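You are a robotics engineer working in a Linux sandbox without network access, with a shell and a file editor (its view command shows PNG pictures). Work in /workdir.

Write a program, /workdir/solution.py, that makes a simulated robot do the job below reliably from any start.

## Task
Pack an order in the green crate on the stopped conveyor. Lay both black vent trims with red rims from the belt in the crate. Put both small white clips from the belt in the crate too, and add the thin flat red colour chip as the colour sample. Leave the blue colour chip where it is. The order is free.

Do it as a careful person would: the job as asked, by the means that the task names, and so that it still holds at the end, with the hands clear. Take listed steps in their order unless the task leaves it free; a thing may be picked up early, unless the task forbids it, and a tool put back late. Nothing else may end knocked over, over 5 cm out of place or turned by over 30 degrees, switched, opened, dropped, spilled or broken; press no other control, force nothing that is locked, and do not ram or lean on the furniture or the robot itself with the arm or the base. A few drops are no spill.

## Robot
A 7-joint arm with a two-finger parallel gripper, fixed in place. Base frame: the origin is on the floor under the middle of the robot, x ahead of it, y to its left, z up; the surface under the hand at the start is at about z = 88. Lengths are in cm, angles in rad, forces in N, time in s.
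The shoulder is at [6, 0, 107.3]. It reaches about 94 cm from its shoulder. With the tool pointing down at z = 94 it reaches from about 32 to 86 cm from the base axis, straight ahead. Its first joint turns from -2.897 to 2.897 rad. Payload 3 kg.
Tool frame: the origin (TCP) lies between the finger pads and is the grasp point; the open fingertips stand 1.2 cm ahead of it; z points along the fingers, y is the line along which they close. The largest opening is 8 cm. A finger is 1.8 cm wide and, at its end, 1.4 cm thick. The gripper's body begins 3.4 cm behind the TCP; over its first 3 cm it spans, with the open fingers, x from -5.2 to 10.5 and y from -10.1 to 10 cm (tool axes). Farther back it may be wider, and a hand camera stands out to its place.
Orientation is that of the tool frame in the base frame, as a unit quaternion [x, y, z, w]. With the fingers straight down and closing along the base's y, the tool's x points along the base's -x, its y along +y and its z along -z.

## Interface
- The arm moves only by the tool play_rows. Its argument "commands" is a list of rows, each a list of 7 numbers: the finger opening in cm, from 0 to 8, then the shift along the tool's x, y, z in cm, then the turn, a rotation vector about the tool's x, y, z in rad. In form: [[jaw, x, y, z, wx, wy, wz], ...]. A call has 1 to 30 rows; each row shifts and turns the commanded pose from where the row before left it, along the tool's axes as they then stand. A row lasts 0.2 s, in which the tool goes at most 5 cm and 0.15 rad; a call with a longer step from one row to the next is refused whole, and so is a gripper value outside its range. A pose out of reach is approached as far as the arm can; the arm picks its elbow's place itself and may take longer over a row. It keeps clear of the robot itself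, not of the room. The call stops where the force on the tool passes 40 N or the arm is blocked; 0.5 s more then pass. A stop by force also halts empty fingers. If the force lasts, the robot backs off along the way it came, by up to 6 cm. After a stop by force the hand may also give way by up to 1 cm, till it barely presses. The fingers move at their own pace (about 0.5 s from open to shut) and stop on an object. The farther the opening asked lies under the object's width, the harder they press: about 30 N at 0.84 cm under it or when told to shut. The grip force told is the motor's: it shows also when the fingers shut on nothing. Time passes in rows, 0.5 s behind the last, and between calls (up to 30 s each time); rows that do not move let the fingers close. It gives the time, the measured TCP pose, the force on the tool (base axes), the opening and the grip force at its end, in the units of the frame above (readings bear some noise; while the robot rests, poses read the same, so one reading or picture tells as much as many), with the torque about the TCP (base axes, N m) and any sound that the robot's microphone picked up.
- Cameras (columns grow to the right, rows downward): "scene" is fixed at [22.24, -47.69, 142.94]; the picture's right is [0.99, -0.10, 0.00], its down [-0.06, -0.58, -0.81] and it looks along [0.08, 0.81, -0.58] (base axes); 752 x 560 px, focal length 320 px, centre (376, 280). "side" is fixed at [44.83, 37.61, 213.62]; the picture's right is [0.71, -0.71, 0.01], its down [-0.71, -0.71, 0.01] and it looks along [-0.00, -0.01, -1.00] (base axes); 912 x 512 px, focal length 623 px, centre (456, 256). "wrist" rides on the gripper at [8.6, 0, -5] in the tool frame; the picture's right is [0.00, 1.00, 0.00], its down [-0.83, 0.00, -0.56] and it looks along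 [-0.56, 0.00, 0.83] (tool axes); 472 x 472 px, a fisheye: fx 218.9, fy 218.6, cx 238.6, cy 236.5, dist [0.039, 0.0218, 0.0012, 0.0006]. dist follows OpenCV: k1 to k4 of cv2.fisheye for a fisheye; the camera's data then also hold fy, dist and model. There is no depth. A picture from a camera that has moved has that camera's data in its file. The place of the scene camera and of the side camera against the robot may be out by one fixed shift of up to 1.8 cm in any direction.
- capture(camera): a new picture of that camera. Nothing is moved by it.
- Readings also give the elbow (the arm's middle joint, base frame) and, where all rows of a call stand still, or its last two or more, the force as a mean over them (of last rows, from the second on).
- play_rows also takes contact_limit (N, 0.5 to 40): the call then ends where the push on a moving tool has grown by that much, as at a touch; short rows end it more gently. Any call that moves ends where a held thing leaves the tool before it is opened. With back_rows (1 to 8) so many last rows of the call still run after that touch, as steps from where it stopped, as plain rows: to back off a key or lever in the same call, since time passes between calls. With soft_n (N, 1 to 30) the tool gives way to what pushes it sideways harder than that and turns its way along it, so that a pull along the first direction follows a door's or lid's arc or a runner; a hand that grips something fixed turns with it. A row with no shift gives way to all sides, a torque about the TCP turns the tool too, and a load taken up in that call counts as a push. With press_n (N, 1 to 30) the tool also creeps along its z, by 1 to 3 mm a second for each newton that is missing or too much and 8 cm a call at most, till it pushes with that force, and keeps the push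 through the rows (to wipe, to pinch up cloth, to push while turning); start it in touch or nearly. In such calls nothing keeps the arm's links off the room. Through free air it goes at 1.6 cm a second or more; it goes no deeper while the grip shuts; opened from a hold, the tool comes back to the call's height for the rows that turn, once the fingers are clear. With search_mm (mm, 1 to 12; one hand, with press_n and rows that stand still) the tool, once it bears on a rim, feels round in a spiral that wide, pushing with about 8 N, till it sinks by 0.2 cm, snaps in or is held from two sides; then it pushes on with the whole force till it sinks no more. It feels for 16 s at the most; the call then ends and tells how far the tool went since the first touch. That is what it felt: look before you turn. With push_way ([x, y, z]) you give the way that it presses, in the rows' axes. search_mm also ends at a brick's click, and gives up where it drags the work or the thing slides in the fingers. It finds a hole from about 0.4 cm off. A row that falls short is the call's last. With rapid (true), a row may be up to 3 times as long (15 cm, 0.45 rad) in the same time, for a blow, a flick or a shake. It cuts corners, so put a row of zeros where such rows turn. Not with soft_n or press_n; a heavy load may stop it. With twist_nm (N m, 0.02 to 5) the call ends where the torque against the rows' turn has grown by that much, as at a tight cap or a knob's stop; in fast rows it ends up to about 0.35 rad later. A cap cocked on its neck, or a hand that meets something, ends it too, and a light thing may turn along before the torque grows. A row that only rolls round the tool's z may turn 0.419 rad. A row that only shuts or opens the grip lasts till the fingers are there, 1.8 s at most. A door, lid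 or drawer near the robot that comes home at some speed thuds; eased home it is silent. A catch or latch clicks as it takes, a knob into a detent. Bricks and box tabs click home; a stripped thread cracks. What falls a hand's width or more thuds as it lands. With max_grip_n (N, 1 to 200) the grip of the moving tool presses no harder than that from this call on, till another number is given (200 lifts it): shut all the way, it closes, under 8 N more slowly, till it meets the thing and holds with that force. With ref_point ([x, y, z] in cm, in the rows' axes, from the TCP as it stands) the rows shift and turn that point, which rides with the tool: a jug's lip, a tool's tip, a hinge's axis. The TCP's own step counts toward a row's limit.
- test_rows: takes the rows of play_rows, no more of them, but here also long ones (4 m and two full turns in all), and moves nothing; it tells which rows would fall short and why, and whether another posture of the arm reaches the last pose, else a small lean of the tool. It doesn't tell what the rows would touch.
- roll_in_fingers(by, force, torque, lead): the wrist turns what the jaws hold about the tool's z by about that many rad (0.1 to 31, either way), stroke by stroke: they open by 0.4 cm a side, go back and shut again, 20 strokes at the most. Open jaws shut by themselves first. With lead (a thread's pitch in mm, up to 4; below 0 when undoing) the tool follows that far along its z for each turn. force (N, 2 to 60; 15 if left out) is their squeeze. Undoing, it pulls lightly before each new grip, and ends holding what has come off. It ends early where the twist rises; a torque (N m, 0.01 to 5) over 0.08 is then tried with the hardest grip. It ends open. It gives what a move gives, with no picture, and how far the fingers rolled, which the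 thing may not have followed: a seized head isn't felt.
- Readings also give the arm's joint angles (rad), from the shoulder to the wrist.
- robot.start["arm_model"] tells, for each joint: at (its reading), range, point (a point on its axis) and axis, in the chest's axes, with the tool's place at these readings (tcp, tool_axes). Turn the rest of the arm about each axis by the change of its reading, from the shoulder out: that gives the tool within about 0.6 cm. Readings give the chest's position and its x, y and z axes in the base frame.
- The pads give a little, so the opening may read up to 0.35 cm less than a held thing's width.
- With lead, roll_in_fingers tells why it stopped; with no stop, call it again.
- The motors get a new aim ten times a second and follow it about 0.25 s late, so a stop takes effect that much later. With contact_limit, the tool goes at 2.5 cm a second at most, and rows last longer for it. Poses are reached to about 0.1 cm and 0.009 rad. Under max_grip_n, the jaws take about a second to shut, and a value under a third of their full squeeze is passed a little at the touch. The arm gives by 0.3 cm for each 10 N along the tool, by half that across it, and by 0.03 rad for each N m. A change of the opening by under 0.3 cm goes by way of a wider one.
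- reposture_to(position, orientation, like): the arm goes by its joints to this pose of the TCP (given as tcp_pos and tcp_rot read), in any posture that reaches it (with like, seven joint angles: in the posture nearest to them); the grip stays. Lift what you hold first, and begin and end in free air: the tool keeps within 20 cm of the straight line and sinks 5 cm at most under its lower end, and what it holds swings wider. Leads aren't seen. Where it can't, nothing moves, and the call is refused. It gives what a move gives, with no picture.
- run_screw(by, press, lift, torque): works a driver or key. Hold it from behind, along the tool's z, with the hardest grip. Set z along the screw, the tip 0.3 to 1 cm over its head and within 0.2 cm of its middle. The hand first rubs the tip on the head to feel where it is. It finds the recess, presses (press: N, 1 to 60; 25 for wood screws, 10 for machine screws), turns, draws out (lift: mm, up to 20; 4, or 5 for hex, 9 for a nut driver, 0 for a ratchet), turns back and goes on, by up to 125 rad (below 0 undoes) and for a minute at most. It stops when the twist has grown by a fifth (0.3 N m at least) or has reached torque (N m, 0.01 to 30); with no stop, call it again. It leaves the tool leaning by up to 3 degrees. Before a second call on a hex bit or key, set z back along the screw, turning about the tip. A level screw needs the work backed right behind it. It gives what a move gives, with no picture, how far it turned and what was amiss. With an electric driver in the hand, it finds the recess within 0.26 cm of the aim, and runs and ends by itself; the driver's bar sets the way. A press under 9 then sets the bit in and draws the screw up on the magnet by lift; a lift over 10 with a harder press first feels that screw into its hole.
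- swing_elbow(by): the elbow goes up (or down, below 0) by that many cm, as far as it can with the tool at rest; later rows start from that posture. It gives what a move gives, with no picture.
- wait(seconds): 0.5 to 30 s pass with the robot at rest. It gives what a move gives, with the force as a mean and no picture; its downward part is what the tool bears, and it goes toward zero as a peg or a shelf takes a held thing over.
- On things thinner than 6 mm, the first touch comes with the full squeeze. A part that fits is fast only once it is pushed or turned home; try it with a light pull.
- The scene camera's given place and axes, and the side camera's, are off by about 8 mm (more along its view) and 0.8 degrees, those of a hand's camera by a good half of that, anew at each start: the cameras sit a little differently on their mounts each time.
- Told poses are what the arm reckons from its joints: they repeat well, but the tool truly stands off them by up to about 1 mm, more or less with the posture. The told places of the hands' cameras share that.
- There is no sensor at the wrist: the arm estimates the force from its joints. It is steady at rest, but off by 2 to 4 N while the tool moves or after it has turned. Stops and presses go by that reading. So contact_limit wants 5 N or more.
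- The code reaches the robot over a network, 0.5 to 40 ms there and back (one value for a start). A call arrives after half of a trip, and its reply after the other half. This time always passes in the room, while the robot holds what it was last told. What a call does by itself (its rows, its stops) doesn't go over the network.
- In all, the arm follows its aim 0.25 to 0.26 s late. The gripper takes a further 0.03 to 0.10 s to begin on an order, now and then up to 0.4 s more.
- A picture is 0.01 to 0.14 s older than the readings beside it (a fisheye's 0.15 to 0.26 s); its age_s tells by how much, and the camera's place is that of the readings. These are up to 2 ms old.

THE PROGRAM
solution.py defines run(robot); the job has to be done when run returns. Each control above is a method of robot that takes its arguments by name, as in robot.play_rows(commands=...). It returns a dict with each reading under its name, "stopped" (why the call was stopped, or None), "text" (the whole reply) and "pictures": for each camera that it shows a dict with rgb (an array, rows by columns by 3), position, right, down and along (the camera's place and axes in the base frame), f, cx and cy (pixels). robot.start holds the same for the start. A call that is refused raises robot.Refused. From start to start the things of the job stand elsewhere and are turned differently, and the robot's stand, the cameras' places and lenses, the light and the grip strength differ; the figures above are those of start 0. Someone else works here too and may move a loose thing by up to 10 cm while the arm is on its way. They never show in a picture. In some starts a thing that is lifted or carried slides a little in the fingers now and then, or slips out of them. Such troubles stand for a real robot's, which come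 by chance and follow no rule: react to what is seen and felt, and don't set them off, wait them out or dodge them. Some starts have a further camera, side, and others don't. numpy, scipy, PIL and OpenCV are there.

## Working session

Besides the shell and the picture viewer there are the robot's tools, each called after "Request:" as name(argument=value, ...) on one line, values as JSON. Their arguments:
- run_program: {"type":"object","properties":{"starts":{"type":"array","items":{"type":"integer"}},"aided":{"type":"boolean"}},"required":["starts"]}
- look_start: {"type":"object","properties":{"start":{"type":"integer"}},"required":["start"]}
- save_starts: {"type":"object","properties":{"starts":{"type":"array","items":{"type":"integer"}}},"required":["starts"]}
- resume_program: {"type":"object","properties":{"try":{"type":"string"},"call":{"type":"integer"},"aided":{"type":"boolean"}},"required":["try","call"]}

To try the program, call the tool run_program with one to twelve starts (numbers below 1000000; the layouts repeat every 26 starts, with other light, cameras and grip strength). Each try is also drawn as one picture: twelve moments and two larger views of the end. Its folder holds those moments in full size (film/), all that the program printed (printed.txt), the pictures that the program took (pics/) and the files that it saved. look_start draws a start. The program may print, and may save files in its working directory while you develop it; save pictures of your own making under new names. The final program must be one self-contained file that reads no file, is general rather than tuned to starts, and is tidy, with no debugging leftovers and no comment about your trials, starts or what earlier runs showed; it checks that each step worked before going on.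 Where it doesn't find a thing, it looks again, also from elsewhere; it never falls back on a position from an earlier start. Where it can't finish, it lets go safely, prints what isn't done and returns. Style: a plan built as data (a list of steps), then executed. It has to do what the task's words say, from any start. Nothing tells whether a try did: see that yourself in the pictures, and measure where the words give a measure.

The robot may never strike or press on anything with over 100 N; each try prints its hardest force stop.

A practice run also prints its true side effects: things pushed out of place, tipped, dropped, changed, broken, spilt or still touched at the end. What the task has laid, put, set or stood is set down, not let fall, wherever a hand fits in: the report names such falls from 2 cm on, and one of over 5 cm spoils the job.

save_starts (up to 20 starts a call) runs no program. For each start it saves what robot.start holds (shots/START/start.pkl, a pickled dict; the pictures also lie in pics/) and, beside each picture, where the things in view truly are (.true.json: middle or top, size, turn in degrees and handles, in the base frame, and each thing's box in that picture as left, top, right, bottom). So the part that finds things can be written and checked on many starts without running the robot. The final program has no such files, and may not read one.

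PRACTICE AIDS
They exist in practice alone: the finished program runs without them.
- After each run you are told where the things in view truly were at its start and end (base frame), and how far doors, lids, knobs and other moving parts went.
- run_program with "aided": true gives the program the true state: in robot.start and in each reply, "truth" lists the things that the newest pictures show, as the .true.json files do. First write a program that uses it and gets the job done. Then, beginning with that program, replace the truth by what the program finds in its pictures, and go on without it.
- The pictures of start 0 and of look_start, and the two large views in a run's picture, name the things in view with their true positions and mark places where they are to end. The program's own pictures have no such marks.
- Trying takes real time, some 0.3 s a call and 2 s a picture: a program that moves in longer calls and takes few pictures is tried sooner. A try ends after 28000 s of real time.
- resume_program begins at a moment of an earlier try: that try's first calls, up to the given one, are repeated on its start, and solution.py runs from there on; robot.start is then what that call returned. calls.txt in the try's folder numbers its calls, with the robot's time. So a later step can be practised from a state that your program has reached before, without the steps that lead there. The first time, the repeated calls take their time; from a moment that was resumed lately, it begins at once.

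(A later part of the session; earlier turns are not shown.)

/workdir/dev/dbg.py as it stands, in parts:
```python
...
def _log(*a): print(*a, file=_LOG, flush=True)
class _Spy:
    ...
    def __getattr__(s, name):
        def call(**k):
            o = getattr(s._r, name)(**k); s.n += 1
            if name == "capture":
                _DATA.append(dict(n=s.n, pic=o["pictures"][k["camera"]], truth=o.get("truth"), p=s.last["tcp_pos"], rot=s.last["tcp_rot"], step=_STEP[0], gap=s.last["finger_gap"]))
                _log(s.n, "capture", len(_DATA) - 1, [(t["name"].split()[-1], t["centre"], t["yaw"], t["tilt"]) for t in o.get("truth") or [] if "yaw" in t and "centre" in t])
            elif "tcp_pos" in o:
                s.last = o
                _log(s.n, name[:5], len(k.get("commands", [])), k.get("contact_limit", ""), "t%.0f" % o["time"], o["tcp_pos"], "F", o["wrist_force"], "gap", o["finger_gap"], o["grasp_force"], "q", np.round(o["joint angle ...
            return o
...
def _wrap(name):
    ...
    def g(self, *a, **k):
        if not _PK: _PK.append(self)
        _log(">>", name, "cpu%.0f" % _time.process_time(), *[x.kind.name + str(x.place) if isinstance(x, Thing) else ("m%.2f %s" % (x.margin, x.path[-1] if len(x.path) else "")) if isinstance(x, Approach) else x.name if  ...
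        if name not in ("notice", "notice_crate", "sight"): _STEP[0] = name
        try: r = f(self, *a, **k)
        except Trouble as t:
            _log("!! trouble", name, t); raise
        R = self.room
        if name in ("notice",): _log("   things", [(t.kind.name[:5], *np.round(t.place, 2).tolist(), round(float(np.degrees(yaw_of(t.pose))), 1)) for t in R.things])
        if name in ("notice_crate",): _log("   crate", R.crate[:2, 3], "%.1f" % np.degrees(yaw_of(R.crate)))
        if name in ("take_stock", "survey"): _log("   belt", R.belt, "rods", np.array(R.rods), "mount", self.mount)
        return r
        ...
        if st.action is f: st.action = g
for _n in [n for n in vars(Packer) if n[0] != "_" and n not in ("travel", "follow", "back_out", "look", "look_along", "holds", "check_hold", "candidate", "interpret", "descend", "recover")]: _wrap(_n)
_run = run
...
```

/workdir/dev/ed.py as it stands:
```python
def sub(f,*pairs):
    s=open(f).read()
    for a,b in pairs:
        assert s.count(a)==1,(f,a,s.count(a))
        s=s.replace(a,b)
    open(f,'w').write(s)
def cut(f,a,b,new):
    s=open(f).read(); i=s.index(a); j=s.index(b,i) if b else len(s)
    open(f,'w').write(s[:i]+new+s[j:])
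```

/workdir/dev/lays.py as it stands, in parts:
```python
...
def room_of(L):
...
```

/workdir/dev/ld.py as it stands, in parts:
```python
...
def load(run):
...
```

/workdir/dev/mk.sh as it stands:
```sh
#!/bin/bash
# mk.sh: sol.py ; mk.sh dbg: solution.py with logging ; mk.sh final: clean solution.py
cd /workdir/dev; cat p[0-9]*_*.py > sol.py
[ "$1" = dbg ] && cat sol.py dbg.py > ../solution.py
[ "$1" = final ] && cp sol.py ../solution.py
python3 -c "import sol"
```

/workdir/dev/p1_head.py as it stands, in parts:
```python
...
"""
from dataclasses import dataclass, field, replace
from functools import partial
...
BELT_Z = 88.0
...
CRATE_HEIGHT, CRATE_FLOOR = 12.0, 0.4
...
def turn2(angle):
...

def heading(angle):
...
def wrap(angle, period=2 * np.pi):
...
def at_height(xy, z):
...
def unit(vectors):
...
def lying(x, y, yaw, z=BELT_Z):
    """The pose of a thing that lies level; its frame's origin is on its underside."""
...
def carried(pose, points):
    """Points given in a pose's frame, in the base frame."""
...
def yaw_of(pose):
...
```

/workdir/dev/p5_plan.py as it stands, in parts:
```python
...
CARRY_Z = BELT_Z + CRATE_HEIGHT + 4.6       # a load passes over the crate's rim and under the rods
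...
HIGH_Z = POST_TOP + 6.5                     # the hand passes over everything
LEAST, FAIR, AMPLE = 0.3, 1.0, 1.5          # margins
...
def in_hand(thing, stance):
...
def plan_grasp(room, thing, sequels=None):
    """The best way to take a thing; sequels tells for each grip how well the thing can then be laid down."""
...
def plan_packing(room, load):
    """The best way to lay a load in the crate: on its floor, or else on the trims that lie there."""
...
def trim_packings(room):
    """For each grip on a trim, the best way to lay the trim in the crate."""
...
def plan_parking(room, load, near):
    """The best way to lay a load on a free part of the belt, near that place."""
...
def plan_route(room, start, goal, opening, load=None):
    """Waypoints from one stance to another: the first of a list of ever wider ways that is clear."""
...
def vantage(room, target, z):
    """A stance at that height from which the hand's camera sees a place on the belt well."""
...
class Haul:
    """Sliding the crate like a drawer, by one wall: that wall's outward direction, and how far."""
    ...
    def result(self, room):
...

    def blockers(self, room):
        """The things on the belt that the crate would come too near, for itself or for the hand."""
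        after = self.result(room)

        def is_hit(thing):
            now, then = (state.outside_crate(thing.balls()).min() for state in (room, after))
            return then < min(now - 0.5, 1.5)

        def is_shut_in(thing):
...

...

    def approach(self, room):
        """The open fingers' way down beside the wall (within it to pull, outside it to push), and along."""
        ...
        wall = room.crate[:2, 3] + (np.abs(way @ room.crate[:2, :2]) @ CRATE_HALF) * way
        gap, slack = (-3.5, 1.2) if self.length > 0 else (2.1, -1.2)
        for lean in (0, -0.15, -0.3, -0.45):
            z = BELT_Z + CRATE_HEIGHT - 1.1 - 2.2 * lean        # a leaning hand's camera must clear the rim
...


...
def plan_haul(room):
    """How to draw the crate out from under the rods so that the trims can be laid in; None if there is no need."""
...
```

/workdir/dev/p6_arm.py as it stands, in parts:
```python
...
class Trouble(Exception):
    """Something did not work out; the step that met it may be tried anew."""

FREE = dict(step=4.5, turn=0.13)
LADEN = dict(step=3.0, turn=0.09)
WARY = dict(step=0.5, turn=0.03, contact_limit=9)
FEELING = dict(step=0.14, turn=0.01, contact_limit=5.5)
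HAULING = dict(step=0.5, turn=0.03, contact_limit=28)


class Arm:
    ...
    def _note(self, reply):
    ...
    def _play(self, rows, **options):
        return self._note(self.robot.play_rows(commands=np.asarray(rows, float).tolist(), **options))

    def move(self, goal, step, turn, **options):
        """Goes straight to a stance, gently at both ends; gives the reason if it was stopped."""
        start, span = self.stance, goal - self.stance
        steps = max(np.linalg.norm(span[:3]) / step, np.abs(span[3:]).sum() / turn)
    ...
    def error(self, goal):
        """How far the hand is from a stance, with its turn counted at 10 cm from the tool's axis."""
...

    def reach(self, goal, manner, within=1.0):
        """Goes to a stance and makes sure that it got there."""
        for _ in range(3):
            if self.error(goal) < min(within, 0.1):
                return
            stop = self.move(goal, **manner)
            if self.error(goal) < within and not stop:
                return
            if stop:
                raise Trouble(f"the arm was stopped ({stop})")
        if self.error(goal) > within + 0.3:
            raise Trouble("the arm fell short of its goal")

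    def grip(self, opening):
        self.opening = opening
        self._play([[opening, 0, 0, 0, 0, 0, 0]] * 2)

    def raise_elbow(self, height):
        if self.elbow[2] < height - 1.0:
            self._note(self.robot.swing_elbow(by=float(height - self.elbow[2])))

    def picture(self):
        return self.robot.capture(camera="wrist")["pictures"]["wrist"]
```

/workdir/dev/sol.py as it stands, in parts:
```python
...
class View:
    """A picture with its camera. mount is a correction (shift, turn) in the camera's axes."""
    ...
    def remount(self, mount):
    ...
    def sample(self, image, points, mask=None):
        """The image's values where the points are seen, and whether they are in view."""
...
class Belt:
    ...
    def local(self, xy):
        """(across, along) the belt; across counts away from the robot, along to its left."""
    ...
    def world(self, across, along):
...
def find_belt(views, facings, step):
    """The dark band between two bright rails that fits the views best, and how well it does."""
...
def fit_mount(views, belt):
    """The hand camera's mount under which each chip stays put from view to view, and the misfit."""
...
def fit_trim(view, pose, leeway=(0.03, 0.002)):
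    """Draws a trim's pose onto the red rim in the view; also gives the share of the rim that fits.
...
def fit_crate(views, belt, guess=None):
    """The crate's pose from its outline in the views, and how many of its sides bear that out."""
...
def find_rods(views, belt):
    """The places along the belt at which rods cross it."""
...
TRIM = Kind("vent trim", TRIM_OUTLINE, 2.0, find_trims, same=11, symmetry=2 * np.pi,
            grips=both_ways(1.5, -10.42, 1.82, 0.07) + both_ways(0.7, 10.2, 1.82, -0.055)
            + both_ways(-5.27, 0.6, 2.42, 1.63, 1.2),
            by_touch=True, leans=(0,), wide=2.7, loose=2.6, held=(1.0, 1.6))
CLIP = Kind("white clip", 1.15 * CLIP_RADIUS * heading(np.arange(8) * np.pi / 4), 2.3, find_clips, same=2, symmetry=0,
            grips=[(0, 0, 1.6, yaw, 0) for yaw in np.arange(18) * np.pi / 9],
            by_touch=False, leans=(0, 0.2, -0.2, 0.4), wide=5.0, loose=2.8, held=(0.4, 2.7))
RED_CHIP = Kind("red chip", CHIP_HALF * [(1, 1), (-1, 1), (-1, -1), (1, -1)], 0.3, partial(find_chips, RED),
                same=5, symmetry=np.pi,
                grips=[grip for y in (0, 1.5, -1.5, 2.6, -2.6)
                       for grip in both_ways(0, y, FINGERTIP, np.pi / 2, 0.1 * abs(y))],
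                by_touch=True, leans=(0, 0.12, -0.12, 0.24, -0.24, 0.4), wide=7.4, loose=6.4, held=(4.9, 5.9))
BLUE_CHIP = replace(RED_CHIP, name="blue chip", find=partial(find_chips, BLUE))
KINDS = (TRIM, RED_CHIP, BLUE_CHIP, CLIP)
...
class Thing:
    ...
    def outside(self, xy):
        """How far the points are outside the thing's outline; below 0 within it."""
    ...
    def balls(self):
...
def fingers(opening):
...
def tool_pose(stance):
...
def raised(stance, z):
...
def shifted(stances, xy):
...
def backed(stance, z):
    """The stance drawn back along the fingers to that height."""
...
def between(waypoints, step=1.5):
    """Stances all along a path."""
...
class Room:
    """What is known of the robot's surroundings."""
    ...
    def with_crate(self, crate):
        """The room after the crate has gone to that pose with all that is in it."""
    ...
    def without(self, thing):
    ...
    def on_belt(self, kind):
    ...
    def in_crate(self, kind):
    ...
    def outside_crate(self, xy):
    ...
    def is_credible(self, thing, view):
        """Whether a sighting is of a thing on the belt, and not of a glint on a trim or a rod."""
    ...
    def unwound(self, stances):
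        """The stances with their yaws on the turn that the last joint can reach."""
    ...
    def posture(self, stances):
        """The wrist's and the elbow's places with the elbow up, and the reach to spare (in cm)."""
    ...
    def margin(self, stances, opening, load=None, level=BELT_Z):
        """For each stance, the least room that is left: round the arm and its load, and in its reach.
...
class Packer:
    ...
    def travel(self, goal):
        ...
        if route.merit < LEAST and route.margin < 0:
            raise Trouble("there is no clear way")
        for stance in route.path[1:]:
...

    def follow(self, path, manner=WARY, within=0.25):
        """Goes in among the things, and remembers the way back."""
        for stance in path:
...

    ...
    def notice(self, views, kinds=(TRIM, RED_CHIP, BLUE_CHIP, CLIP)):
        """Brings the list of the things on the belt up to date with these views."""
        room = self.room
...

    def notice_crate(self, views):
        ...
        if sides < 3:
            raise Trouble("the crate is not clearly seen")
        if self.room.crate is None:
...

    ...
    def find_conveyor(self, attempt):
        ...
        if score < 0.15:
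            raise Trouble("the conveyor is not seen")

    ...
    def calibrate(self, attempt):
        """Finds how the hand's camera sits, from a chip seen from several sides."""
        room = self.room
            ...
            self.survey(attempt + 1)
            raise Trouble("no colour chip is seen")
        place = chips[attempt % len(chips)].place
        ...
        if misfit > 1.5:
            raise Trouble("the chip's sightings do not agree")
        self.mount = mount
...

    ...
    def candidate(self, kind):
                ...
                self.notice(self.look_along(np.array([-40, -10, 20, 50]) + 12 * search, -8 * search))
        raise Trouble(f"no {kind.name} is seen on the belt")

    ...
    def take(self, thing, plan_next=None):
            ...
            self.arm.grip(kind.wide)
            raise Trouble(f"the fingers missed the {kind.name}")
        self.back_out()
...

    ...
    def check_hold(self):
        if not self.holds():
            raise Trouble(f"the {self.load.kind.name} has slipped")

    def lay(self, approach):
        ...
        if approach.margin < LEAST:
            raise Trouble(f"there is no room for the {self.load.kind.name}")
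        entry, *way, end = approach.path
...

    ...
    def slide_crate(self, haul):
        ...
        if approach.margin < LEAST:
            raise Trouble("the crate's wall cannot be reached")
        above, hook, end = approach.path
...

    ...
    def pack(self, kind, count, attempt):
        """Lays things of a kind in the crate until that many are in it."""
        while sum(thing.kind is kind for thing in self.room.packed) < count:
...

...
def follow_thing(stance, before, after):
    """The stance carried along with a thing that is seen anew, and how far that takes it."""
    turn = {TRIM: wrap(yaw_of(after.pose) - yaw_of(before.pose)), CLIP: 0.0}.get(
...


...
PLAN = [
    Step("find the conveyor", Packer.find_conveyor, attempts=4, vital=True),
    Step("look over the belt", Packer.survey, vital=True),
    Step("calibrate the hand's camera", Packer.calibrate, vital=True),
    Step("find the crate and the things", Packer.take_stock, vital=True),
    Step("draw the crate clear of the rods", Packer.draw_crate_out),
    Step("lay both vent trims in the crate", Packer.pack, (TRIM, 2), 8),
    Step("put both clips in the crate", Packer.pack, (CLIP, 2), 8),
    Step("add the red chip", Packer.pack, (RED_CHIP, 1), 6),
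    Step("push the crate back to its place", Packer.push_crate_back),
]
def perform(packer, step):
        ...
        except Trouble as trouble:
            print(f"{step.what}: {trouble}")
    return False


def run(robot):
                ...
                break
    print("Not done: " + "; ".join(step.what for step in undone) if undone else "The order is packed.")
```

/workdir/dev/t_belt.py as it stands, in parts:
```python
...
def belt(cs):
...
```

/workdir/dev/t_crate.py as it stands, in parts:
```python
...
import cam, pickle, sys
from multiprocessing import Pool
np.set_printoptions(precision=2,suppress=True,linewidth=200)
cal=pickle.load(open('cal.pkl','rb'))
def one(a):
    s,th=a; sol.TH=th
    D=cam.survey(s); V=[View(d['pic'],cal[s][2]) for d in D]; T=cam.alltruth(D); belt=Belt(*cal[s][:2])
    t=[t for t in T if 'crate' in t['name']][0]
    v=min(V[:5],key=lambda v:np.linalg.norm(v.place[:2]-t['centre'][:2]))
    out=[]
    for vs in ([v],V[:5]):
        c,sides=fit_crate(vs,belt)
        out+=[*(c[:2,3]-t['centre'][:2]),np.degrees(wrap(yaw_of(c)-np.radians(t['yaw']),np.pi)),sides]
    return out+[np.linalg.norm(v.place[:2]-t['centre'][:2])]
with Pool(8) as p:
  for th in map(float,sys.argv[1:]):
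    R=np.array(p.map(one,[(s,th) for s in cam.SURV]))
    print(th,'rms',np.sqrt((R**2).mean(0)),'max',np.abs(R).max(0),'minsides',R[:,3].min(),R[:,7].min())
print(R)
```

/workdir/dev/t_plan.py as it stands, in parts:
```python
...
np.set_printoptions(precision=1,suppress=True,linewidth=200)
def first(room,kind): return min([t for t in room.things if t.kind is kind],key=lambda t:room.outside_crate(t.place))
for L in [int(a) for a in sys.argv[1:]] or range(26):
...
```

```bash
cd /workdir/dev; python3 - <<'E'
from ed import *
sub('p6_arm.py',
('''FREE = dict(step=4.5, turn=0.13)
LADEN = dict(step=3.0, turn=0.09)
''','''# Manners of moving: the longest shift and turn of a row, and the push at which the move ends.
FREE = dict(step=4.5, turn=0.13)
LADEN = dict(step=2.6, turn=0.08)
SLOW = dict(step=1.2, turn=0.04)
'''),
('''        return self._note(self.robot.play_rows(commands=np.asarray(rows, float).tolist(), **options))
''','''        try:
            return self._note(self.robot.play_rows(commands=np.asarray(rows, float).tolist(), **options))
        except self.robot.Refused as refusal:
            raise Trouble(f"a move was refused ({refusal})") from refusal
'''))
cut('p6_arm.py',"    def reach(self",None,'''    def reach(self, goal, manner, within=1.0):
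        """Goes to a stance and makes sure that it got there."""
        for _ in range(3):
            if self.error(goal) < 0.1:
                return
            stop = self.move(goal, **manner)
            if stop and self.error(goal) > within:
                raise Trouble(f"the arm was stopped ({stop.split(';')[0]})")
            if self.error(goal) < within:
                return
        if self.error(goal) > within + 0.3:
            raise Trouble("the arm fell short of its goal")

    def feel_down(self, lowest, expected):
        """Sinks until it touches, and tells whether it did. A touch over the expected height is tried twice."""
        goal = raised(self.stance, lowest)
        touched = self.move(goal, **FEELING)
        if touched and self.stance[2] > expected:
            touched = self.move(goal, **FEELING)
        return bool(touched)

    def grip(self, opening):
        """Sets the fingers; a limit above their strength makes them shut slowly, yet with all their force."""
        self.opening = opening
        for _ in range(3):
            if not self._play([[opening, 0, 0, 0, 0, 0, 0]] * 2, max_grip_n=100):
                return

    def raise_elbow(self, height):
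        if self.elbow[2] < height - 1.0:
            with suppress(self.robot.Refused):
                self._note(self.robot.swing_elbow(by=float(height - self.elbow[2])))

    def picture(self):
        return self.robot.capture(camera="wrist")["pictures"]["wrist"]
''')
sub('p1_head.py',("from dataclasses","from contextlib import suppress\nfrom dataclasses"))
E
cat > p7_job.py <<'E'


# ---------------------------------------------------------------- the job
def in_plain_view(thing, view):
    """Whether the view would have to show the thing, if it were still there."""
    corners = thing.corners()
    around = corners + 1.5 * unit(corners - thing.pose[:3, 3])
    near = np.linalg.norm(thing.place - view.place[:2]) < 0.8 * (view.place[2] - BELT_Z)
    return near and view.sample(view.rgb, around[None])[1].all()


def follow_thing(stance, before, after):
    """The stance carried along with a thing that is seen anew, and how far that takes it."""
    symmetry = before.kind.symmetry
    turn = wrap(yaw_of(after.pose) - yaw_of(before.pose), symmetry) if symmetry else 0.0
    place = after.place + turn2(turn) @ (stance[:2] - before.place)
    moved = np.linalg.norm(place - stance[:2]) + 10 * abs(turn)
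    return np.array([*place, stance[2], stance[3] + turn, stance[4]]), moved


def nearest(things, place):
    return min(things, key=lambda thing: np.linalg.norm(thing.place - place), default=None)


class Packer:
    def __init__(self, robot):
        self.arm, self.start_pictures = Arm(robot), list(robot.start["pictures"].values())
        self.room = Room(self.arm.shoulder)
        self.mount = np.zeros(6)        # correction to the hand camera's told place
        self.views = []                 # those of the first survey
        self.load = None                # what the hand holds, posed in the tool's frame
        self.trail = []                 # the way back out to free air
        self.drawn = []                 # for each haul of the crate, its direction and where the crate stood

    # ------------------------------------------------------------ getting about
    def travel(self, goal):
        self.back_out()
        route = plan_route(self.room, self.arm.stance, goal, self.arm.gap, self.load)
        if route.merit < LEAST and route.margin < 0:
            raise Trouble("there is no clear way")
        for stance in route.path[1:]:
            self.arm.reach(stance, LADEN if self.load else FREE)
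        if not self.load:
            self.arm.raise_elbow(self.room.posture(goal)[1][2])

    def follow(self, path, manner=WARY, within=0.3):
        """Goes in among the things, and remembers the way back."""
        for stance in path:
            self.trail.append(self.arm.stance)
            self.arm.reach(stance, manner, within)

    def back_out(self):
        while self.trail:
            self.arm.reach(self.trail[-1], SLOW if self.load or len(self.trail) > 1 else LADEN)
            self.trail.pop()

    def open_to(self, opening):
        self.back_out()
        self.arm.grip(opening)

    # ------------------------------------------------------------ looking
    def look(self, stance=None):
        if stance is not None:
            self.travel(stance)
        return View(self.arm.picture(), self.mount)

    def look_at(self, place, attempt=0):
        """A view of a place from above; each further attempt is made from somewhere else."""
        return self.look(vantage(self.room, place + min(4 + 3 * attempt, 12 * attempt) * heading(2.4 * attempt), HIGH_Z))

    def look_along(self, alongs, across=0.0):
        if self.room.belt.local(self.arm.stance)[1] > np.mean(alongs):
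            alongs = alongs[::-1]
        return [self.look_at(self.room.belt.world(across, along)) for along in alongs]

    def notice(self, views, kinds=KINDS):
        """Brings the list of the things on the belt up to date with these views."""
        room = self.room
        for kind in kinds:
            sightings = [(view, Thing(kind, pose)) for view in views for pose in kind.find(view, room.belt, BELT_Z)]
            sightings.sort(key=lambda sighting: np.linalg.norm(sighting[0].place - sighting[1].pose[:3, 3]))
            unseen = [thing for thing in room.on_belt(kind) if not any(in_plain_view(thing, view) for view in views)]
            kept = []
            for thing in [thing for view, thing in sightings if room.is_credible(thing, view)] + unseen:
                if all(np.linalg.norm(thing.place - other.place) > kind.same for other in kept):
                    kept.append(thing)
            room.things = [thing for thing in room.things if thing.kind is not kind] + kept

    def notice_crate(self, views):
        """Brings the crate's pose up to date with these views, if they show it clearly."""
        crate, sides = fit_crate(views, self.room.belt, self.room.crate)
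        if sides >= 3 and self.room.crate is None:
            self.room.crate = crate
        elif sides >= 3:
            yaw = yaw_of(self.room.crate)
            self.room = self.room.with_crate(lying(*crate[:2, 3], yaw + wrap(yaw_of(crate) - yaw, np.pi)))
        return sides >= 3

    def look_at_crate(self, first=0):
        for attempt in range(first, first + 4):
            view = self.look_at(self.room.crate[:2, 3], attempt)
            if self.notice_crate([view]):
                return view
        raise Trouble("the crate is not clearly seen")

    def spot_in_crate(self, thing, view):
        """Whether the view shows a packed thing in the crate; if so, its pose is brought up to date."""
        seen = [Thing(thing.kind, pose) for pose in thing.kind.find(view, self.room.belt, thing.pose[2, 3])]
        match = nearest([other for other in seen if self.room.outside_crate(other.place) < -1], thing.place)
        if match is None or np.linalg.norm(match.place - thing.place) > thing.kind.same:
            return False
        thing.pose = match.pose
        return True

    def search(self, kind):
        """The things of a kind on the belt; if none is known, the belt is looked over, and again from elsewhere."""
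        for attempt in range(2):
            if not self.room.on_belt(kind):
                self.notice(self.look_along(np.array([-45, -15, 15, 45]) + 14 * attempt, -8 * attempt))
        return self.room.on_belt(kind)

    # ------------------------------------------------------------ handling
    def choose(self, kind):
        """The thing of a kind to take next: the nearest to the crate, unless it has given trouble."""
        room = self.room
        things = self.search(kind)
        if not things:
            raise Trouble(f"no {kind.name} is seen on the belt")
        return min(things, key=lambda thing: room.outside_crate(thing.place)
                   + 100 * (sum(thing.outside(snag) < 2 for snag in room.snags) // 2))

    def sight(self, thing, stance):
        """The thing as it is now seen from a stance, or None."""
        known = self.room.things
        self.notice([self.look(stance)])
        match = nearest([other for other in self.room.on_belt(thing.kind) if other not in known], thing.place)
        return match if match and np.linalg.norm(match.place - thing.place) < 12 else None

    def hover(self, thing, sequels):
        """Brings the hand over a thing and looks closely; gives the thing as seen, and the stance to take it."""
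        for _ in range(4):
            grasp = plan_grasp(self.room, thing, sequels)
            if grasp.margin < LEAST:
                self.room.snags += [np.append(thing.place, [0, 0, 0])] * 2
                self.notice([self.look_at(thing.place, 1)])
                raise Trouble(f"the {thing.kind.name} cannot be reached")
            seen = self.sight(thing, grasp.path[0]) or self.sight(thing, vantage(self.room, thing.place, CARRY_Z + 8))
            if seen is None:
                self.room = self.room.without(thing)
                raise Trouble(f"the {thing.kind.name} is no longer there")
            (end, moved), thing = follow_thing(grasp.path[-1], thing, seen), seen
            if moved < 1.0:
                self.travel(backed(end, CARRY_Z))
                return thing, end
        raise Trouble(f"the {thing.kind.name}'s place is not clear")

    def take(self, thing, sequels=None):
        """Picks a thing up and makes sure that it is well held."""
        kind, arm = thing.kind, self.arm
        self.open_to(kind.wide)
        thing, end = self.hover(thing, sequels)
        self.room.snags.append(end)
        self.follow([backed(end, end[2] + 3)], LADEN)
        arm.reach(backed(end, end[2] + 0.6) if kind.by_touch else end, WARY, 0.2)
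        if kind.by_touch and not (arm.feel_down(end[2] - 0.4, end[2] + 0.15) and abs(arm.stance[2] - end[2]) < 0.2):
            raise Trouble(f"the fingertips did not come down right at the {kind.name}")
        arm.grip(0.0)
        if not kind.held[0] < arm.gap < kind.held[1]:
            arm.grip(kind.wide)
            raise Trouble(f"the fingers missed the {kind.name}")
        self.room.snags.pop()
        self.load, self.room = in_hand(thing, arm.stance), self.room.without(thing)
        self.back_out()
        if self.measure_load()[1] > 0.12:
            self.room.things.append(self.set_down([end], leeway=9))
            raise Trouble(f"the {kind.name} hung askew")

    def check_hold(self):
        if not self.load.kind.held[0] < self.arm.gap < self.load.kind.held[1]:
            raise Trouble(f"the {self.load.kind.name} has slipped")

    def measure_load(self):
        """Checks the hold; a trim is also looked at. Gives how far it has slid, and its tilt."""
        self.check_hold()
        if self.load.kind is not TRIM:
            return 0.0, 0.0
        before = self.arm.pose @ self.load.pose
        pose, share = fit_trim(self.look(), before, leeway=(0.5, 0.1))
        if share < 0.3:
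            return 0.0, np.pi
        after = lying(*pose[:2, 3], yaw_of(pose), before[2, 3])
        self.load = in_hand(Thing(TRIM, after), self.arm.stance)
        return np.abs(Thing(TRIM, after).corners() - Thing(TRIM, before).corners()).max(), np.arccos(pose[2, 2])

    def lay(self, plan, leeway=1.6):
        """Carries the load to the place that plan(room, load) picks, and sets it down there."""
        for _ in range(3):
            approach = plan(self.room, self.load)
            if approach.margin < LEAST:
                raise Trouble(f"there is no room for the {self.load.kind.name}")
            self.travel(approach.path[0])
            if leeway > 2 or self.measure_load()[0] < 0.7:
                break
        return self.set_down(approach.path[1:], leeway)

    def set_down(self, path, leeway):
        """Lowers the load till it rests, at most leeway above the path's end; lets go, and gives it as it lies."""
        *way, end = path
        kind, arm = self.load.kind, self.arm
        self.room.snags.append(end)
        self.follow([*way, raised(end, end[2] + leeway)])
        if not arm.feel_down(end[2] - 5, end[2] + 0.6) or arm.stance[2] > end[2] + leeway - 0.2:
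            raise Trouble(f"the {kind.name} did not come to rest where it should")
        if arm.gap < EMPTY:
            raise Trouble(f"the {kind.name} has slipped")
        self.room.snags.pop()
        pose = tool_pose(end) @ self.load.pose
        arm.grip(min(kind.loose, arm.gap + 1.3) if arm.gap < kind.loose else arm.gap + 0.5)
        self.load = None
        return Thing(kind, lying(*pose[:2, 3], yaw_of(pose), pose[2, 3]))

    def note_laid(self, thing):
        """Looks whether a thing that has left the hand at the crate is in it."""
        try:
            view = self.look_at_crate()
        finally:
            (self.room.packed if self.room.outside_crate(thing.place) < 0 else self.room.things).append(thing)
        if thing in self.room.packed:
            self.spot_in_crate(thing, view)

    def note_loss(self):
        """Looks for a load that has slipped out of the fingers."""
        kind, pose, self.load = self.load.kind, self.arm.pose @ self.load.pose, None
        level = BELT_Z + CRATE_FLOOR + TRIM.height * len(self.room.in_crate(TRIM))
        lost = Thing(kind, lying(*pose[:2, 3], yaw_of(pose), level))
        self.open_to(kind.wide)
        known = len(self.room.on_belt(kind))
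        self.notice([self.look_at(lost.place)])
        if len(self.room.on_belt(kind)) <= known and self.room.outside_crate(lost.place) < 0:
            self.note_laid(lost)

    def recover(self):
        """Gets out into free air with an empty hand; a load that is still held goes back on the belt."""
        self.back_out()
        if self.load and self.arm.gap < EMPTY:
            self.note_loss()
        elif self.load:
            place = (self.arm.pose @ self.load.pose)[:2, 3]
            self.room.things.append(self.lay(partial(plan_parking, near=place), leeway=7))
            self.back_out()

    def slide_crate(self, haul):
        """Slides the crate with the open fingers, and looks where it has got to."""
        approach = haul.approach(self.room)
        if approach.margin < LEAST:
            raise Trouble("the crate's wall cannot be reached")
        (above, hook, end), way = approach.path, heading(haul.outward)
        self.open_to(8.0)
        self.travel(above)
        self.follow([hook])
        self.arm.move(end, **HAULING)
        free = shifted(self.arm.stance, -0.8 * np.sign(haul.length) * way)
        self.trail = [backed(free, CARRY_Z), free]
        self.room = replace(haul, length=haul.length + (self.arm.stance - end)[:2] @ way).result(self.room)
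        self.look_at_crate()

    # ------------------------------------------------------------ the steps of the plan
    def find_conveyor(self, attempt):
        self.arm.reach(raised(self.arm.stance, max(self.arm.stance[2], HIGH_Z)), FREE)
        views = [View(picture) for picture in self.start_pictures]
        if attempt:
            azimuth = (0, 0.8, -0.8)[attempt % 3]
            place = self.arm.shoulder[:2] + 48 * heading(azimuth)
            self.arm.reach(np.array([*place, HIGH_Z, azimuth + np.pi, 0]), FREE)
            views = [self.look()]
        self.room.belt, score = find_belt(views, np.radians(np.arange(-100, 100, 1.5)), 0.5)
        if score < 0.15:
            raise Trouble("the conveyor is not seen")

    def interpret(self, kinds):
        """Takes the belt, the rods, the crate and these kinds of things from the views of the survey."""
        room = self.room
        room.belt = find_belt(self.views, room.belt.facing + np.radians(np.arange(-3, 3.1, 0.25)), 0.25)[0]
        room.rods = find_rods(self.views, room.belt)
        if not self.notice_crate(self.views):
            raise Trouble("the crate is not clearly seen")
        self.notice(self.views, kinds)

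    def survey(self, attempt):
        self.views += self.look_along(np.array([-62, -36, -8, 22, 52]) + 7 * attempt, -4 * attempt)
        self.interpret((RED_CHIP, BLUE_CHIP))
        if not self.room.things:
            raise Trouble("no colour chip is seen")

    def calibrate(self, attempt):
        """Finds how the hand's camera sits, from a chip seen from several sides."""
        room, views = self.room, []
        chips = sorted(room.things, key=lambda chip: abs(np.linalg.norm(chip.place - room.shoulder[:2]) - 55))
        place = chips[attempt % len(chips)].place
        for turn, z in ((1.7, 106), (3.1, 110), (4.5, 105), (5.7, 108)):
            yaw = room.azimuth(place) + turn
            stances = np.array([(*(place - back * heading(room.azimuth(place)) - 2 * heading(yaw)), z, yaw, 0)
                                for back in (0, 3, -3, 6, -6, 9, 12, 15)])
            clear = room.margin(stances, 8) > 3
            views += [self.look(stances[clear][0])] if clear.any() else []
        mount, misfit = fit_mount(self.views + views, room.belt)
        if misfit > 1.5:
            raise Trouble("the chip's sightings do not agree")
        self.mount = mount

    def take_stock(self, attempt):
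        along = self.room.belt.local(self.room.crate[:2, 3])[1]
        self.views += self.look_along([along + 12 + 5 * attempt], -6) + [self.look_at(self.room.crate[:2, 3], attempt)]
        for view in self.views:
            view.remount(self.mount)
        self.interpret(KINDS)
        self.search(TRIM)

    def draw_crate_out(self, attempt):
        """Where a rod bars the way into the crate, draws the crate out from under it, clearing its way first."""
        haul = plan_haul(self.room)
        if haul is None:
            return
        for blocker in haul.blockers(self.room):
            self.take(nearest(self.room.on_belt(blocker.kind), blocker.place) or blocker)
            self.room.things.append(
                self.lay(lambda room, load: plan_parking(haul.result(room), load, blocker.place)))
        self.notice([self.look_at(self.room.crate[:2, 3] + (haul.length + 20) * heading(haul.outward))])
        if any(map(haul.hits(self.room), self.room.things)):
            raise Trouble("the crate's way is not clear")
        home = self.room.crate[:2, 3]
        self.drawn.append((haul.outward, home))
        self.slide_crate(haul)
        if (self.room.crate[:2, 3] - home) @ heading(haul.outward) < haul.length - 2.5:
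            raise Trouble("the crate did not come all the way")

    def pack(self, kind, count, attempt):
        """Lays things of a kind in the crate until that many are in it."""
        while len(self.room.in_crate(kind)) < count:
            if attempt > 1:
                self.look_at_crate(attempt)
            self.take(self.choose(kind), trim_packings(self.room) if kind is TRIM else None)
            self.note_laid(self.lay(plan_packing))

    def check_order(self, attempt):
        """Looks into the crate for each thing of the order; one that is found on the belt instead is packed."""
        unseen = [thing for thing in self.room.packed if thing not in self.room.in_crate(TRIM)[:-1]]
        indices = [self.room.packed.index(thing) for thing in unseen]
        for turn in range(4):
            if indices:
                view = self.look_at_crate(4 * attempt + turn)
                indices = [i for i in indices if not self.spot_in_crate(self.room.packed[i], view)]
        missing = [self.room.packed[i] for i in indices]
        for thing in missing:
            if self.search(thing.kind):
                self.room.packed.remove(thing)
        for kind, count in ORDER:
            self.pack(kind, count, 0)
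        if missing:
            raise Trouble(f"the {missing[0].kind.name} is not seen in the crate")

    def push_crate_back(self, attempt):
        if self.drawn and attempt:
            self.look_at_crate(attempt)
        while self.drawn:
            outward, home = self.drawn[-1]
            outward += wrap(yaw_of(self.room.crate) - outward, np.pi / 2)
            length = (home - self.room.crate[:2, 3]) @ heading(outward)
            if length < -1.5:
                self.slide_crate(Haul(outward, length))
            if (home - self.room.crate[:2, 3]) @ heading(outward) < -1.5:
                raise Trouble("the crate did not go all the way back")
            self.drawn.pop()

    def withdraw(self, attempt):
        if self.arm.stance[2] < HIGH_Z - 1:
            self.travel(vantage(self.room, self.arm.stance[:2], HIGH_Z))


@dataclass
class Step:
    what: str
    action: callable
    arguments: tuple = ()
    attempts: int = 3
    vital: bool = False     # the later steps cannot do without it


ORDER = ((TRIM, 2), (CLIP, 2), (RED_CHIP, 1))
PLAN = [
    Step("find the conveyor", Packer.find_conveyor, attempts=4, vital=True),
    Step("look over the belt", Packer.survey, vital=True),
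    Step("calibrate the hand's camera", Packer.calibrate),
    Step("find the crate and the things", Packer.take_stock, vital=True),
    Step("draw the crate clear of the rods", Packer.draw_crate_out, attempts=8),
    Step("lay both vent trims in the crate", Packer.pack, ORDER[0], attempts=10),
    Step("put both clips in the crate", Packer.pack, ORDER[1], attempts=10),
    Step("add the red chip", Packer.pack, ORDER[2], attempts=8),
    Step("see the whole order in the crate", Packer.check_order),
    Step("push the crate back to its place", Packer.push_crate_back, attempts=4),
    Step("take the hand clear", Packer.withdraw),
]


def perform(packer, step):
    for attempt in range(step.attempts):
        try:
            packer.recover()
            step.action(packer, *step.arguments, attempt)
            return True
        except Trouble as trouble:
            print(f"{step.what}: {trouble}")
    return False


def run(robot):
    packer, undone = Packer(robot), []
    for index, step in enumerate(PLAN):
        if not perform(packer, step):
            undone += PLAN[index:] if step.vital else [step]
            if step.vital:
                break
    print("Not done: " + "; ".join(step.what for step in undone) if undone else "The order is packed.")
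E
python3 - <<'E'
from ed import *
cut('p5_plan.py',"    def blockers(self","    def approach(self",'''    def would_hit(self, room, thing):
        now, then = (state.outside_crate(thing.balls()).min() for state in (room, self.result(room)))
        return then < min(now - 0.5, 1.5)

    def would_shut_in(self, room, thing):
        return plan_grasp(self.result(room), thing).merit < min(plan_grasp(room, thing).merit - 0.1, 0.7)

    def blockers(self, room):
        """The things on the belt that the crate would come too near, for itself or for the hand."""
        return [thing for thing in room.things
                if self.would_hit(room, thing) or (thing.kind is not BLUE_CHIP and self.would_shut_in(room, thing))]

''')
sub('p7_job.py',("any(map(haul.hits(self.room), self.room.things))","any(haul.would_hit(self.room, thing) for thing in self.room.things)"))
sub('p6_arm.py',("HAULING = dict(step=0.5, turn=0.03, contact_limit=28)\n","HAULING = dict(step=0.5, turn=0.03, contact_limit=28)\nEMPTY = 0.15        # shut fingers that are nearer together than this hold nothing\n"))
sub('dbg.py',('''if n[0] != "_" and n not in ("travel", "follow", "back_out", "look", "look_along", "holds", "check_hold", "candidate", "interpret", "descend", "recover")]''',
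 '''if n[0] != "_" and n not in ("travel", "follow", "back_out", "look", "look_at", "look_along", "open_to", "check_hold", "choose", "search", "interpret", "recover", "hover", "note_laid")]'''),
 ('''        if name in ("take_stock", "survey")''','''        if name in ("measure_load", "spot_in_crate"): _log("   ->", np.round(r, 2))
        if name in ("take_stock", "survey")'''),
 ('''if name not in ("notice", "notice_crate", "sight")''','''if name not in ("notice", "notice_crate")'''),
 ('''            _log("!! trouble", name, t); raise''','''            if not getattr(t, "told", 0): _log("!! trouble", name, t)
            t.told = 1; raise'''))
cut('t_plan.py',"def first",None,'''from multiprocessing import Pool
def one(L):
    room=room_of(L); t0=time.time(); h=plan_haul(room); txt=f'L{L} d={room.belt.local(room.crate[:2,3])[1]-room.rods[0]:.0f} '
    if h:
        for b in h.blockers(room):
            g=plan_grasp(room,b); load=in_hand(b,g.path[-1]); room=room.without(b); p=plan_parking(h.result(room),load,b.place)
            if not p.path: txt+='PARK NONE '; continue
            n=Thing(b.kind,tool_pose(p.path[-1])@load.pose); room.things.append(n); txt+=f'PARK {b.kind.name[:4]} m{p.margin:.1f} {room.belt.local(n.place)-room.belt.local(b.place)} '
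        a=h.approach(room); room=h.result(room); b=Haul(h.outward,-h.length).approach(room)
        txt+=f'haul {h.length:.1f} m{a.margin:.1f} L{a.path[0][4]} back m{b.margin:.1f} L{b.path[0][4]}'
    txt+=f' ({time.time()-t0:.0f}s)'
    for kind in (TRIM,TRIM,CLIP,CLIP,RED_CHIP):
        th=min(room.on_belt(kind),key=lambda t:room.outside_crate(t.place))
        g=plan_grasp(room,th,trim_packings(room) if kind is TRIM else None); room=room.without(th); load=in_hand(th,g.path[-1]*[1,1,1,1,1])
        p=plan_packing(room,load)
        if not p.path: txt+=' NONE'; continue
        r=plan_route(room,g.path[0],p.path[0],2,load); r=r.path if r.margin>0 else None
        room.packed.append(Thing(kind,tool_pose(p.path[-1])@load.pose))
        txt+=f' |{min(g.margin,2):.1f}{"L%.2f"%g.path[0][4] if g.path[0][4] else ""}{"LONG" if g.path[-1][2]>90.3 else ""} {p.margin:.1f}{"D" if len(p.path)>2 else ""}{"^" if room.packed[-1].pose[2,3]>89 and kind is not TRIM else ""}'+(f' r{len(r) if r else "X"}' if not r or len(r)>2 else '')+(f'z{max(x[2] for x in r):.0f}' if r and max(x[2] for x in r)>105 else '')
    return txt
with Pool(2) as P:
    for t in P.imap(one,[int(a) for a in sys.argv[1:]] or range(26)): print(t,flush=True)
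''')
E
./mk.sh dbg; OMP_NUM_THREADS=1 python3 t_plan.py
```

```text
L0 d=20  (1s) |2.0 1.5 |2.0 1.6 |2.0 1.5 |2.0 0.9 |2.0L0.12 2.9^
L1 d=15  (1s) |2.0 1.5 |2.0 1.6 |2.0 1.0 |2.0 1.3 |2.0 2.7^
L2 d=6  (2s) |2.0 1.5 |2.0 1.5 |2.0 1.4 |2.0 0.8 |2.0 1.0D^
L3 d=42  (1s) |2.0 1.5 |2.0 1.6 |2.0 1.0 |2.0 1.5 |1.4L-0.24 2.0^ r4z107
L4 d=2 PARK vent m1.6 [-1.2  5.8] haul 9.6 m5.8 L0.0 back m9.8 L0.0 (3s) |2.0 1.5 |2.0 1.6 |2.0 1.0 |2.0 1.3 |2.0 1.1^
L5 d=39  (1s) |2.0 1.5 |2.0 1.6 |1.9 1.3 |2.0 0.9 |2.0 3.0^
L6 d=-2 PARK vent m4.1 [2.5 1.2] haul 13.9 m2.8 L0.0 back m2.6 L0.0 (7s) |2.0 1.5 |2.0 1.6 |2.0 1.0 |2.0 1.1 |1.3 1.0D^
L7 d=12  (2s) |2.0 1.5 |2.0 1.6 |2.0 1.3 |2.0 0.6 |2.0 1.4^
L8 d=-8 PARK vent m3.8 [-0.2  8.2] haul 17.9 m0.2 L-0.45 back m2.1 L0.0 (16s) |2.0 1.5 |2.0 1.6 |2.0 0.9 |2.0 0.6 |2.0 2.3^
L9 d=8  (2s) |2.0 1.5 |2.0 1.6 |2.0 1.3 |1.8 0.8 |2.0 1.0D^
L10 d=-2 haul 11.7 m4.9 L0.0 back m4.4 L0.0 (7s) |2.0 1.5 |2.0 1.6 |1.9 1.0 |2.0 1.1 |2.0 1.0D^
L11 d=23  (1s) |2.0 1.5 |2.0 1.6 |2.0 1.0 |2.0 0.9D |2.0 3.5^
L12 d=-3 haul 12.8 m4.8 L0.0 back m4.3 L0.0 (5s) |2.0 1.5 |2.0 1.6 |2.0 1.0 |2.0 1.3 |2.0 1.2^
L13 d=21  (1s) |2.0 1.5 |2.0 1.6 |2.0 1.0 |2.0 1.3 |2.0 3.0^
L14 d=16  (1s) |2.0 1.5 |2.0 1.6 |2.0 1.0 |2.0 1.1 |2.0 2.9^
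L15 d=-5 PARK vent m2.0 [-1.   7.2] haul 15.9 m1.5 L0.0 back m6.3 L0.0 (3s) |2.0 1.5 |2.0 1.6 |1.9 1.0 |2.0 1.3 |2.0 1.1D^
L16 d=32  (1s) |1.7 1.5 |2.0 1.6 |2.0 1.0 |2.0 1.3 |2.0 3.5^
L17 d=-3 PARK vent m1.7 [-0.2  7.6] haul 13.4 m4.2 L0.0 back m3.8 L0.0 (6s) |2.0 1.5 |2.0 1.6 |2.0 1.5 |2.0L-0.20 0.8 |2.0 1.1D^
L18 d=2 haul 8.9 m6.4 L0.0 back m6.9 L0.0 (8s) |2.0 1.5 |2.0 1.6 |2.0 1.0 |2.0 1.3 |2.0 1.0D^
L19 d=5  (5s) |2.0 1.6D |2.0 1.7D |1.8 1.3 |2.0 0.8 |2.0 1.1D^
L20 d=-6 PARK vent m1.8 [8.2 4.5] haul 16.0 m3.6 L0.0 back m5.8 L0.0 (5s) |2.0 1.5 |2.0 1.6 |1.9 1.1 |2.0 1.5 |2.0 1.3^
L21 d=27  (1s) |1.7 1.5 |2.0 1.6 |2.0 1.3 |2.0 0.8 |2.0 3.0^
L22 d=-1 haul 12.0 m4.9 L0.0 back m8.6 L0.0 (7s) |2.0 1.5 |2.0 1.6 |2.0 1.0 |2.0 1.5 |2.0 1.1D^
L23 d=17  (3s) |2.0 1.5 |2.0 1.6 |2.0 1.0 |2.0 1.3 |2.0 2.0^
L24 d=35  (1s) |2.0 1.5 |2.0 1.6 |2.0 1.0 |2.0 1.3 |2.0 3.5^
L25 d=13  (1s) |2.0 1.5 |2.0 1.6 |2.0 1.3 |2.0 0.8 |2.0 1.6^
```

```bash
cd /workdir/dev; cat > t_h.py <<'E'
from lays import *
np.set_printoptions(precision=2,suppress=True,linewidth=200)
room=room_of(8); h=plan_haul(room); room=room.without(h.blockers(room)[0]); way=heading(h.outward); wall=room.crate[:2,3]+15*way; r=replace(room,crate=None)
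for lean in (-.3,-.45,-.55,-.65):
  for gap in (-3.5,-3.0):
    z=98.9-2.2*lean; hook=room.unwound([*(wall+gap*way),z,h.outward,lean]); P=between([backed(hook,CARRY_Z),hook],1.2)
    rim=at_height(wall+np.outer([0,-1.3],way),100); T=tool_pose(P)
    loc=carried(np.linalg.inv(T),rim)
    print(lean,gap,r.margin(P,8),'spare',r.posture(P)[2][-1].round(1),'outer edge in tool',loc[-1,0,[0,2]],'inner',loc[-1,1,[0,2]])
E
python3 t_h.py
```

```text
-0.3 -3.5 [-0.36 -0.85 -0.76 -0.73 -0.87 -0.41] spare 7.3 outer edge in tool [ 3.21 -1.45] inner [ 1.97 -1.07]
-0.3 -3.0 [ 0.1  -0.36 -0.35 -0.23 -0.41 -0.1 ] spare 7.2 outer edge in tool [ 2.74 -1.31] inner [ 1.49 -0.92]
-0.45 -3.5 [1.22 0.59 0.23 0.24 0.33 0.19] spare 6.2 outer edge in tool [ 3.1  -1.62] inner [ 1.93 -1.06]
-0.45 -3.0 [1.69 1.09 0.71 0.65 0.82 0.63] spare 6.2 outer edge in tool [ 2.65 -1.4 ] inner [ 1.48 -0.84]
-0.55 -3.5 [2.28 1.58 1.05 0.79 0.84 0.85] spare 5.4 outer edge in tool [ 3.04 -1.74] inner [ 1.93 -1.06]
-0.55 -3.0 [2.76 2.07 1.54 1.24 1.22 1.33] spare 5.3 outer edge in tool [ 2.62 -1.47] inner [ 1.51 -0.79]
-0.65 -3.5 [3.35 2.58 1.93 1.47 1.26 1.34] spare 4.5 outer edge in tool [ 2.99 -1.86] inner [ 1.95 -1.07]
-0.65 -3.0 [3.84 3.07 2.43 1.94 1.68 1.68] spare 4.4 outer edge in tool [ 2.59 -1.55] inner [ 1.55 -0.77]
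```

```bash
cd /workdir/dev; python3 - <<'E'
from ed import *
sub('p5_plan.py',("gap, slack = (-3.5, 1.2) if","gap, slack = (-3.2, 1.0) if"),("for lean in (0, -0.15, -0.3, -0.45):","for lean in (0, -0.15, -0.3, -0.45, -0.55):"))
E
./mk.sh dbg; OMP_NUM_THREADS=1 python3 t_plan.py 8 15
```

```text
L8 d=-8 PARK vent m3.8 [-0.2  8.2] haul 17.9 m1.0 L-0.55 back m2.1 L0.0 (4s) |2.0 1.5 |2.0 1.6 |2.0 0.9 |2.0 0.6 |2.0 2.3^
L15 d=-5 PARK vent m2.0 [-1.   7.2] haul 15.9 m1.8 L0.0 back m6.3 L0.0 (3s) |2.0 1.5 |2.0 1.6 |1.9 1.0 |2.0 1.3 |2.0 1.1D^
```

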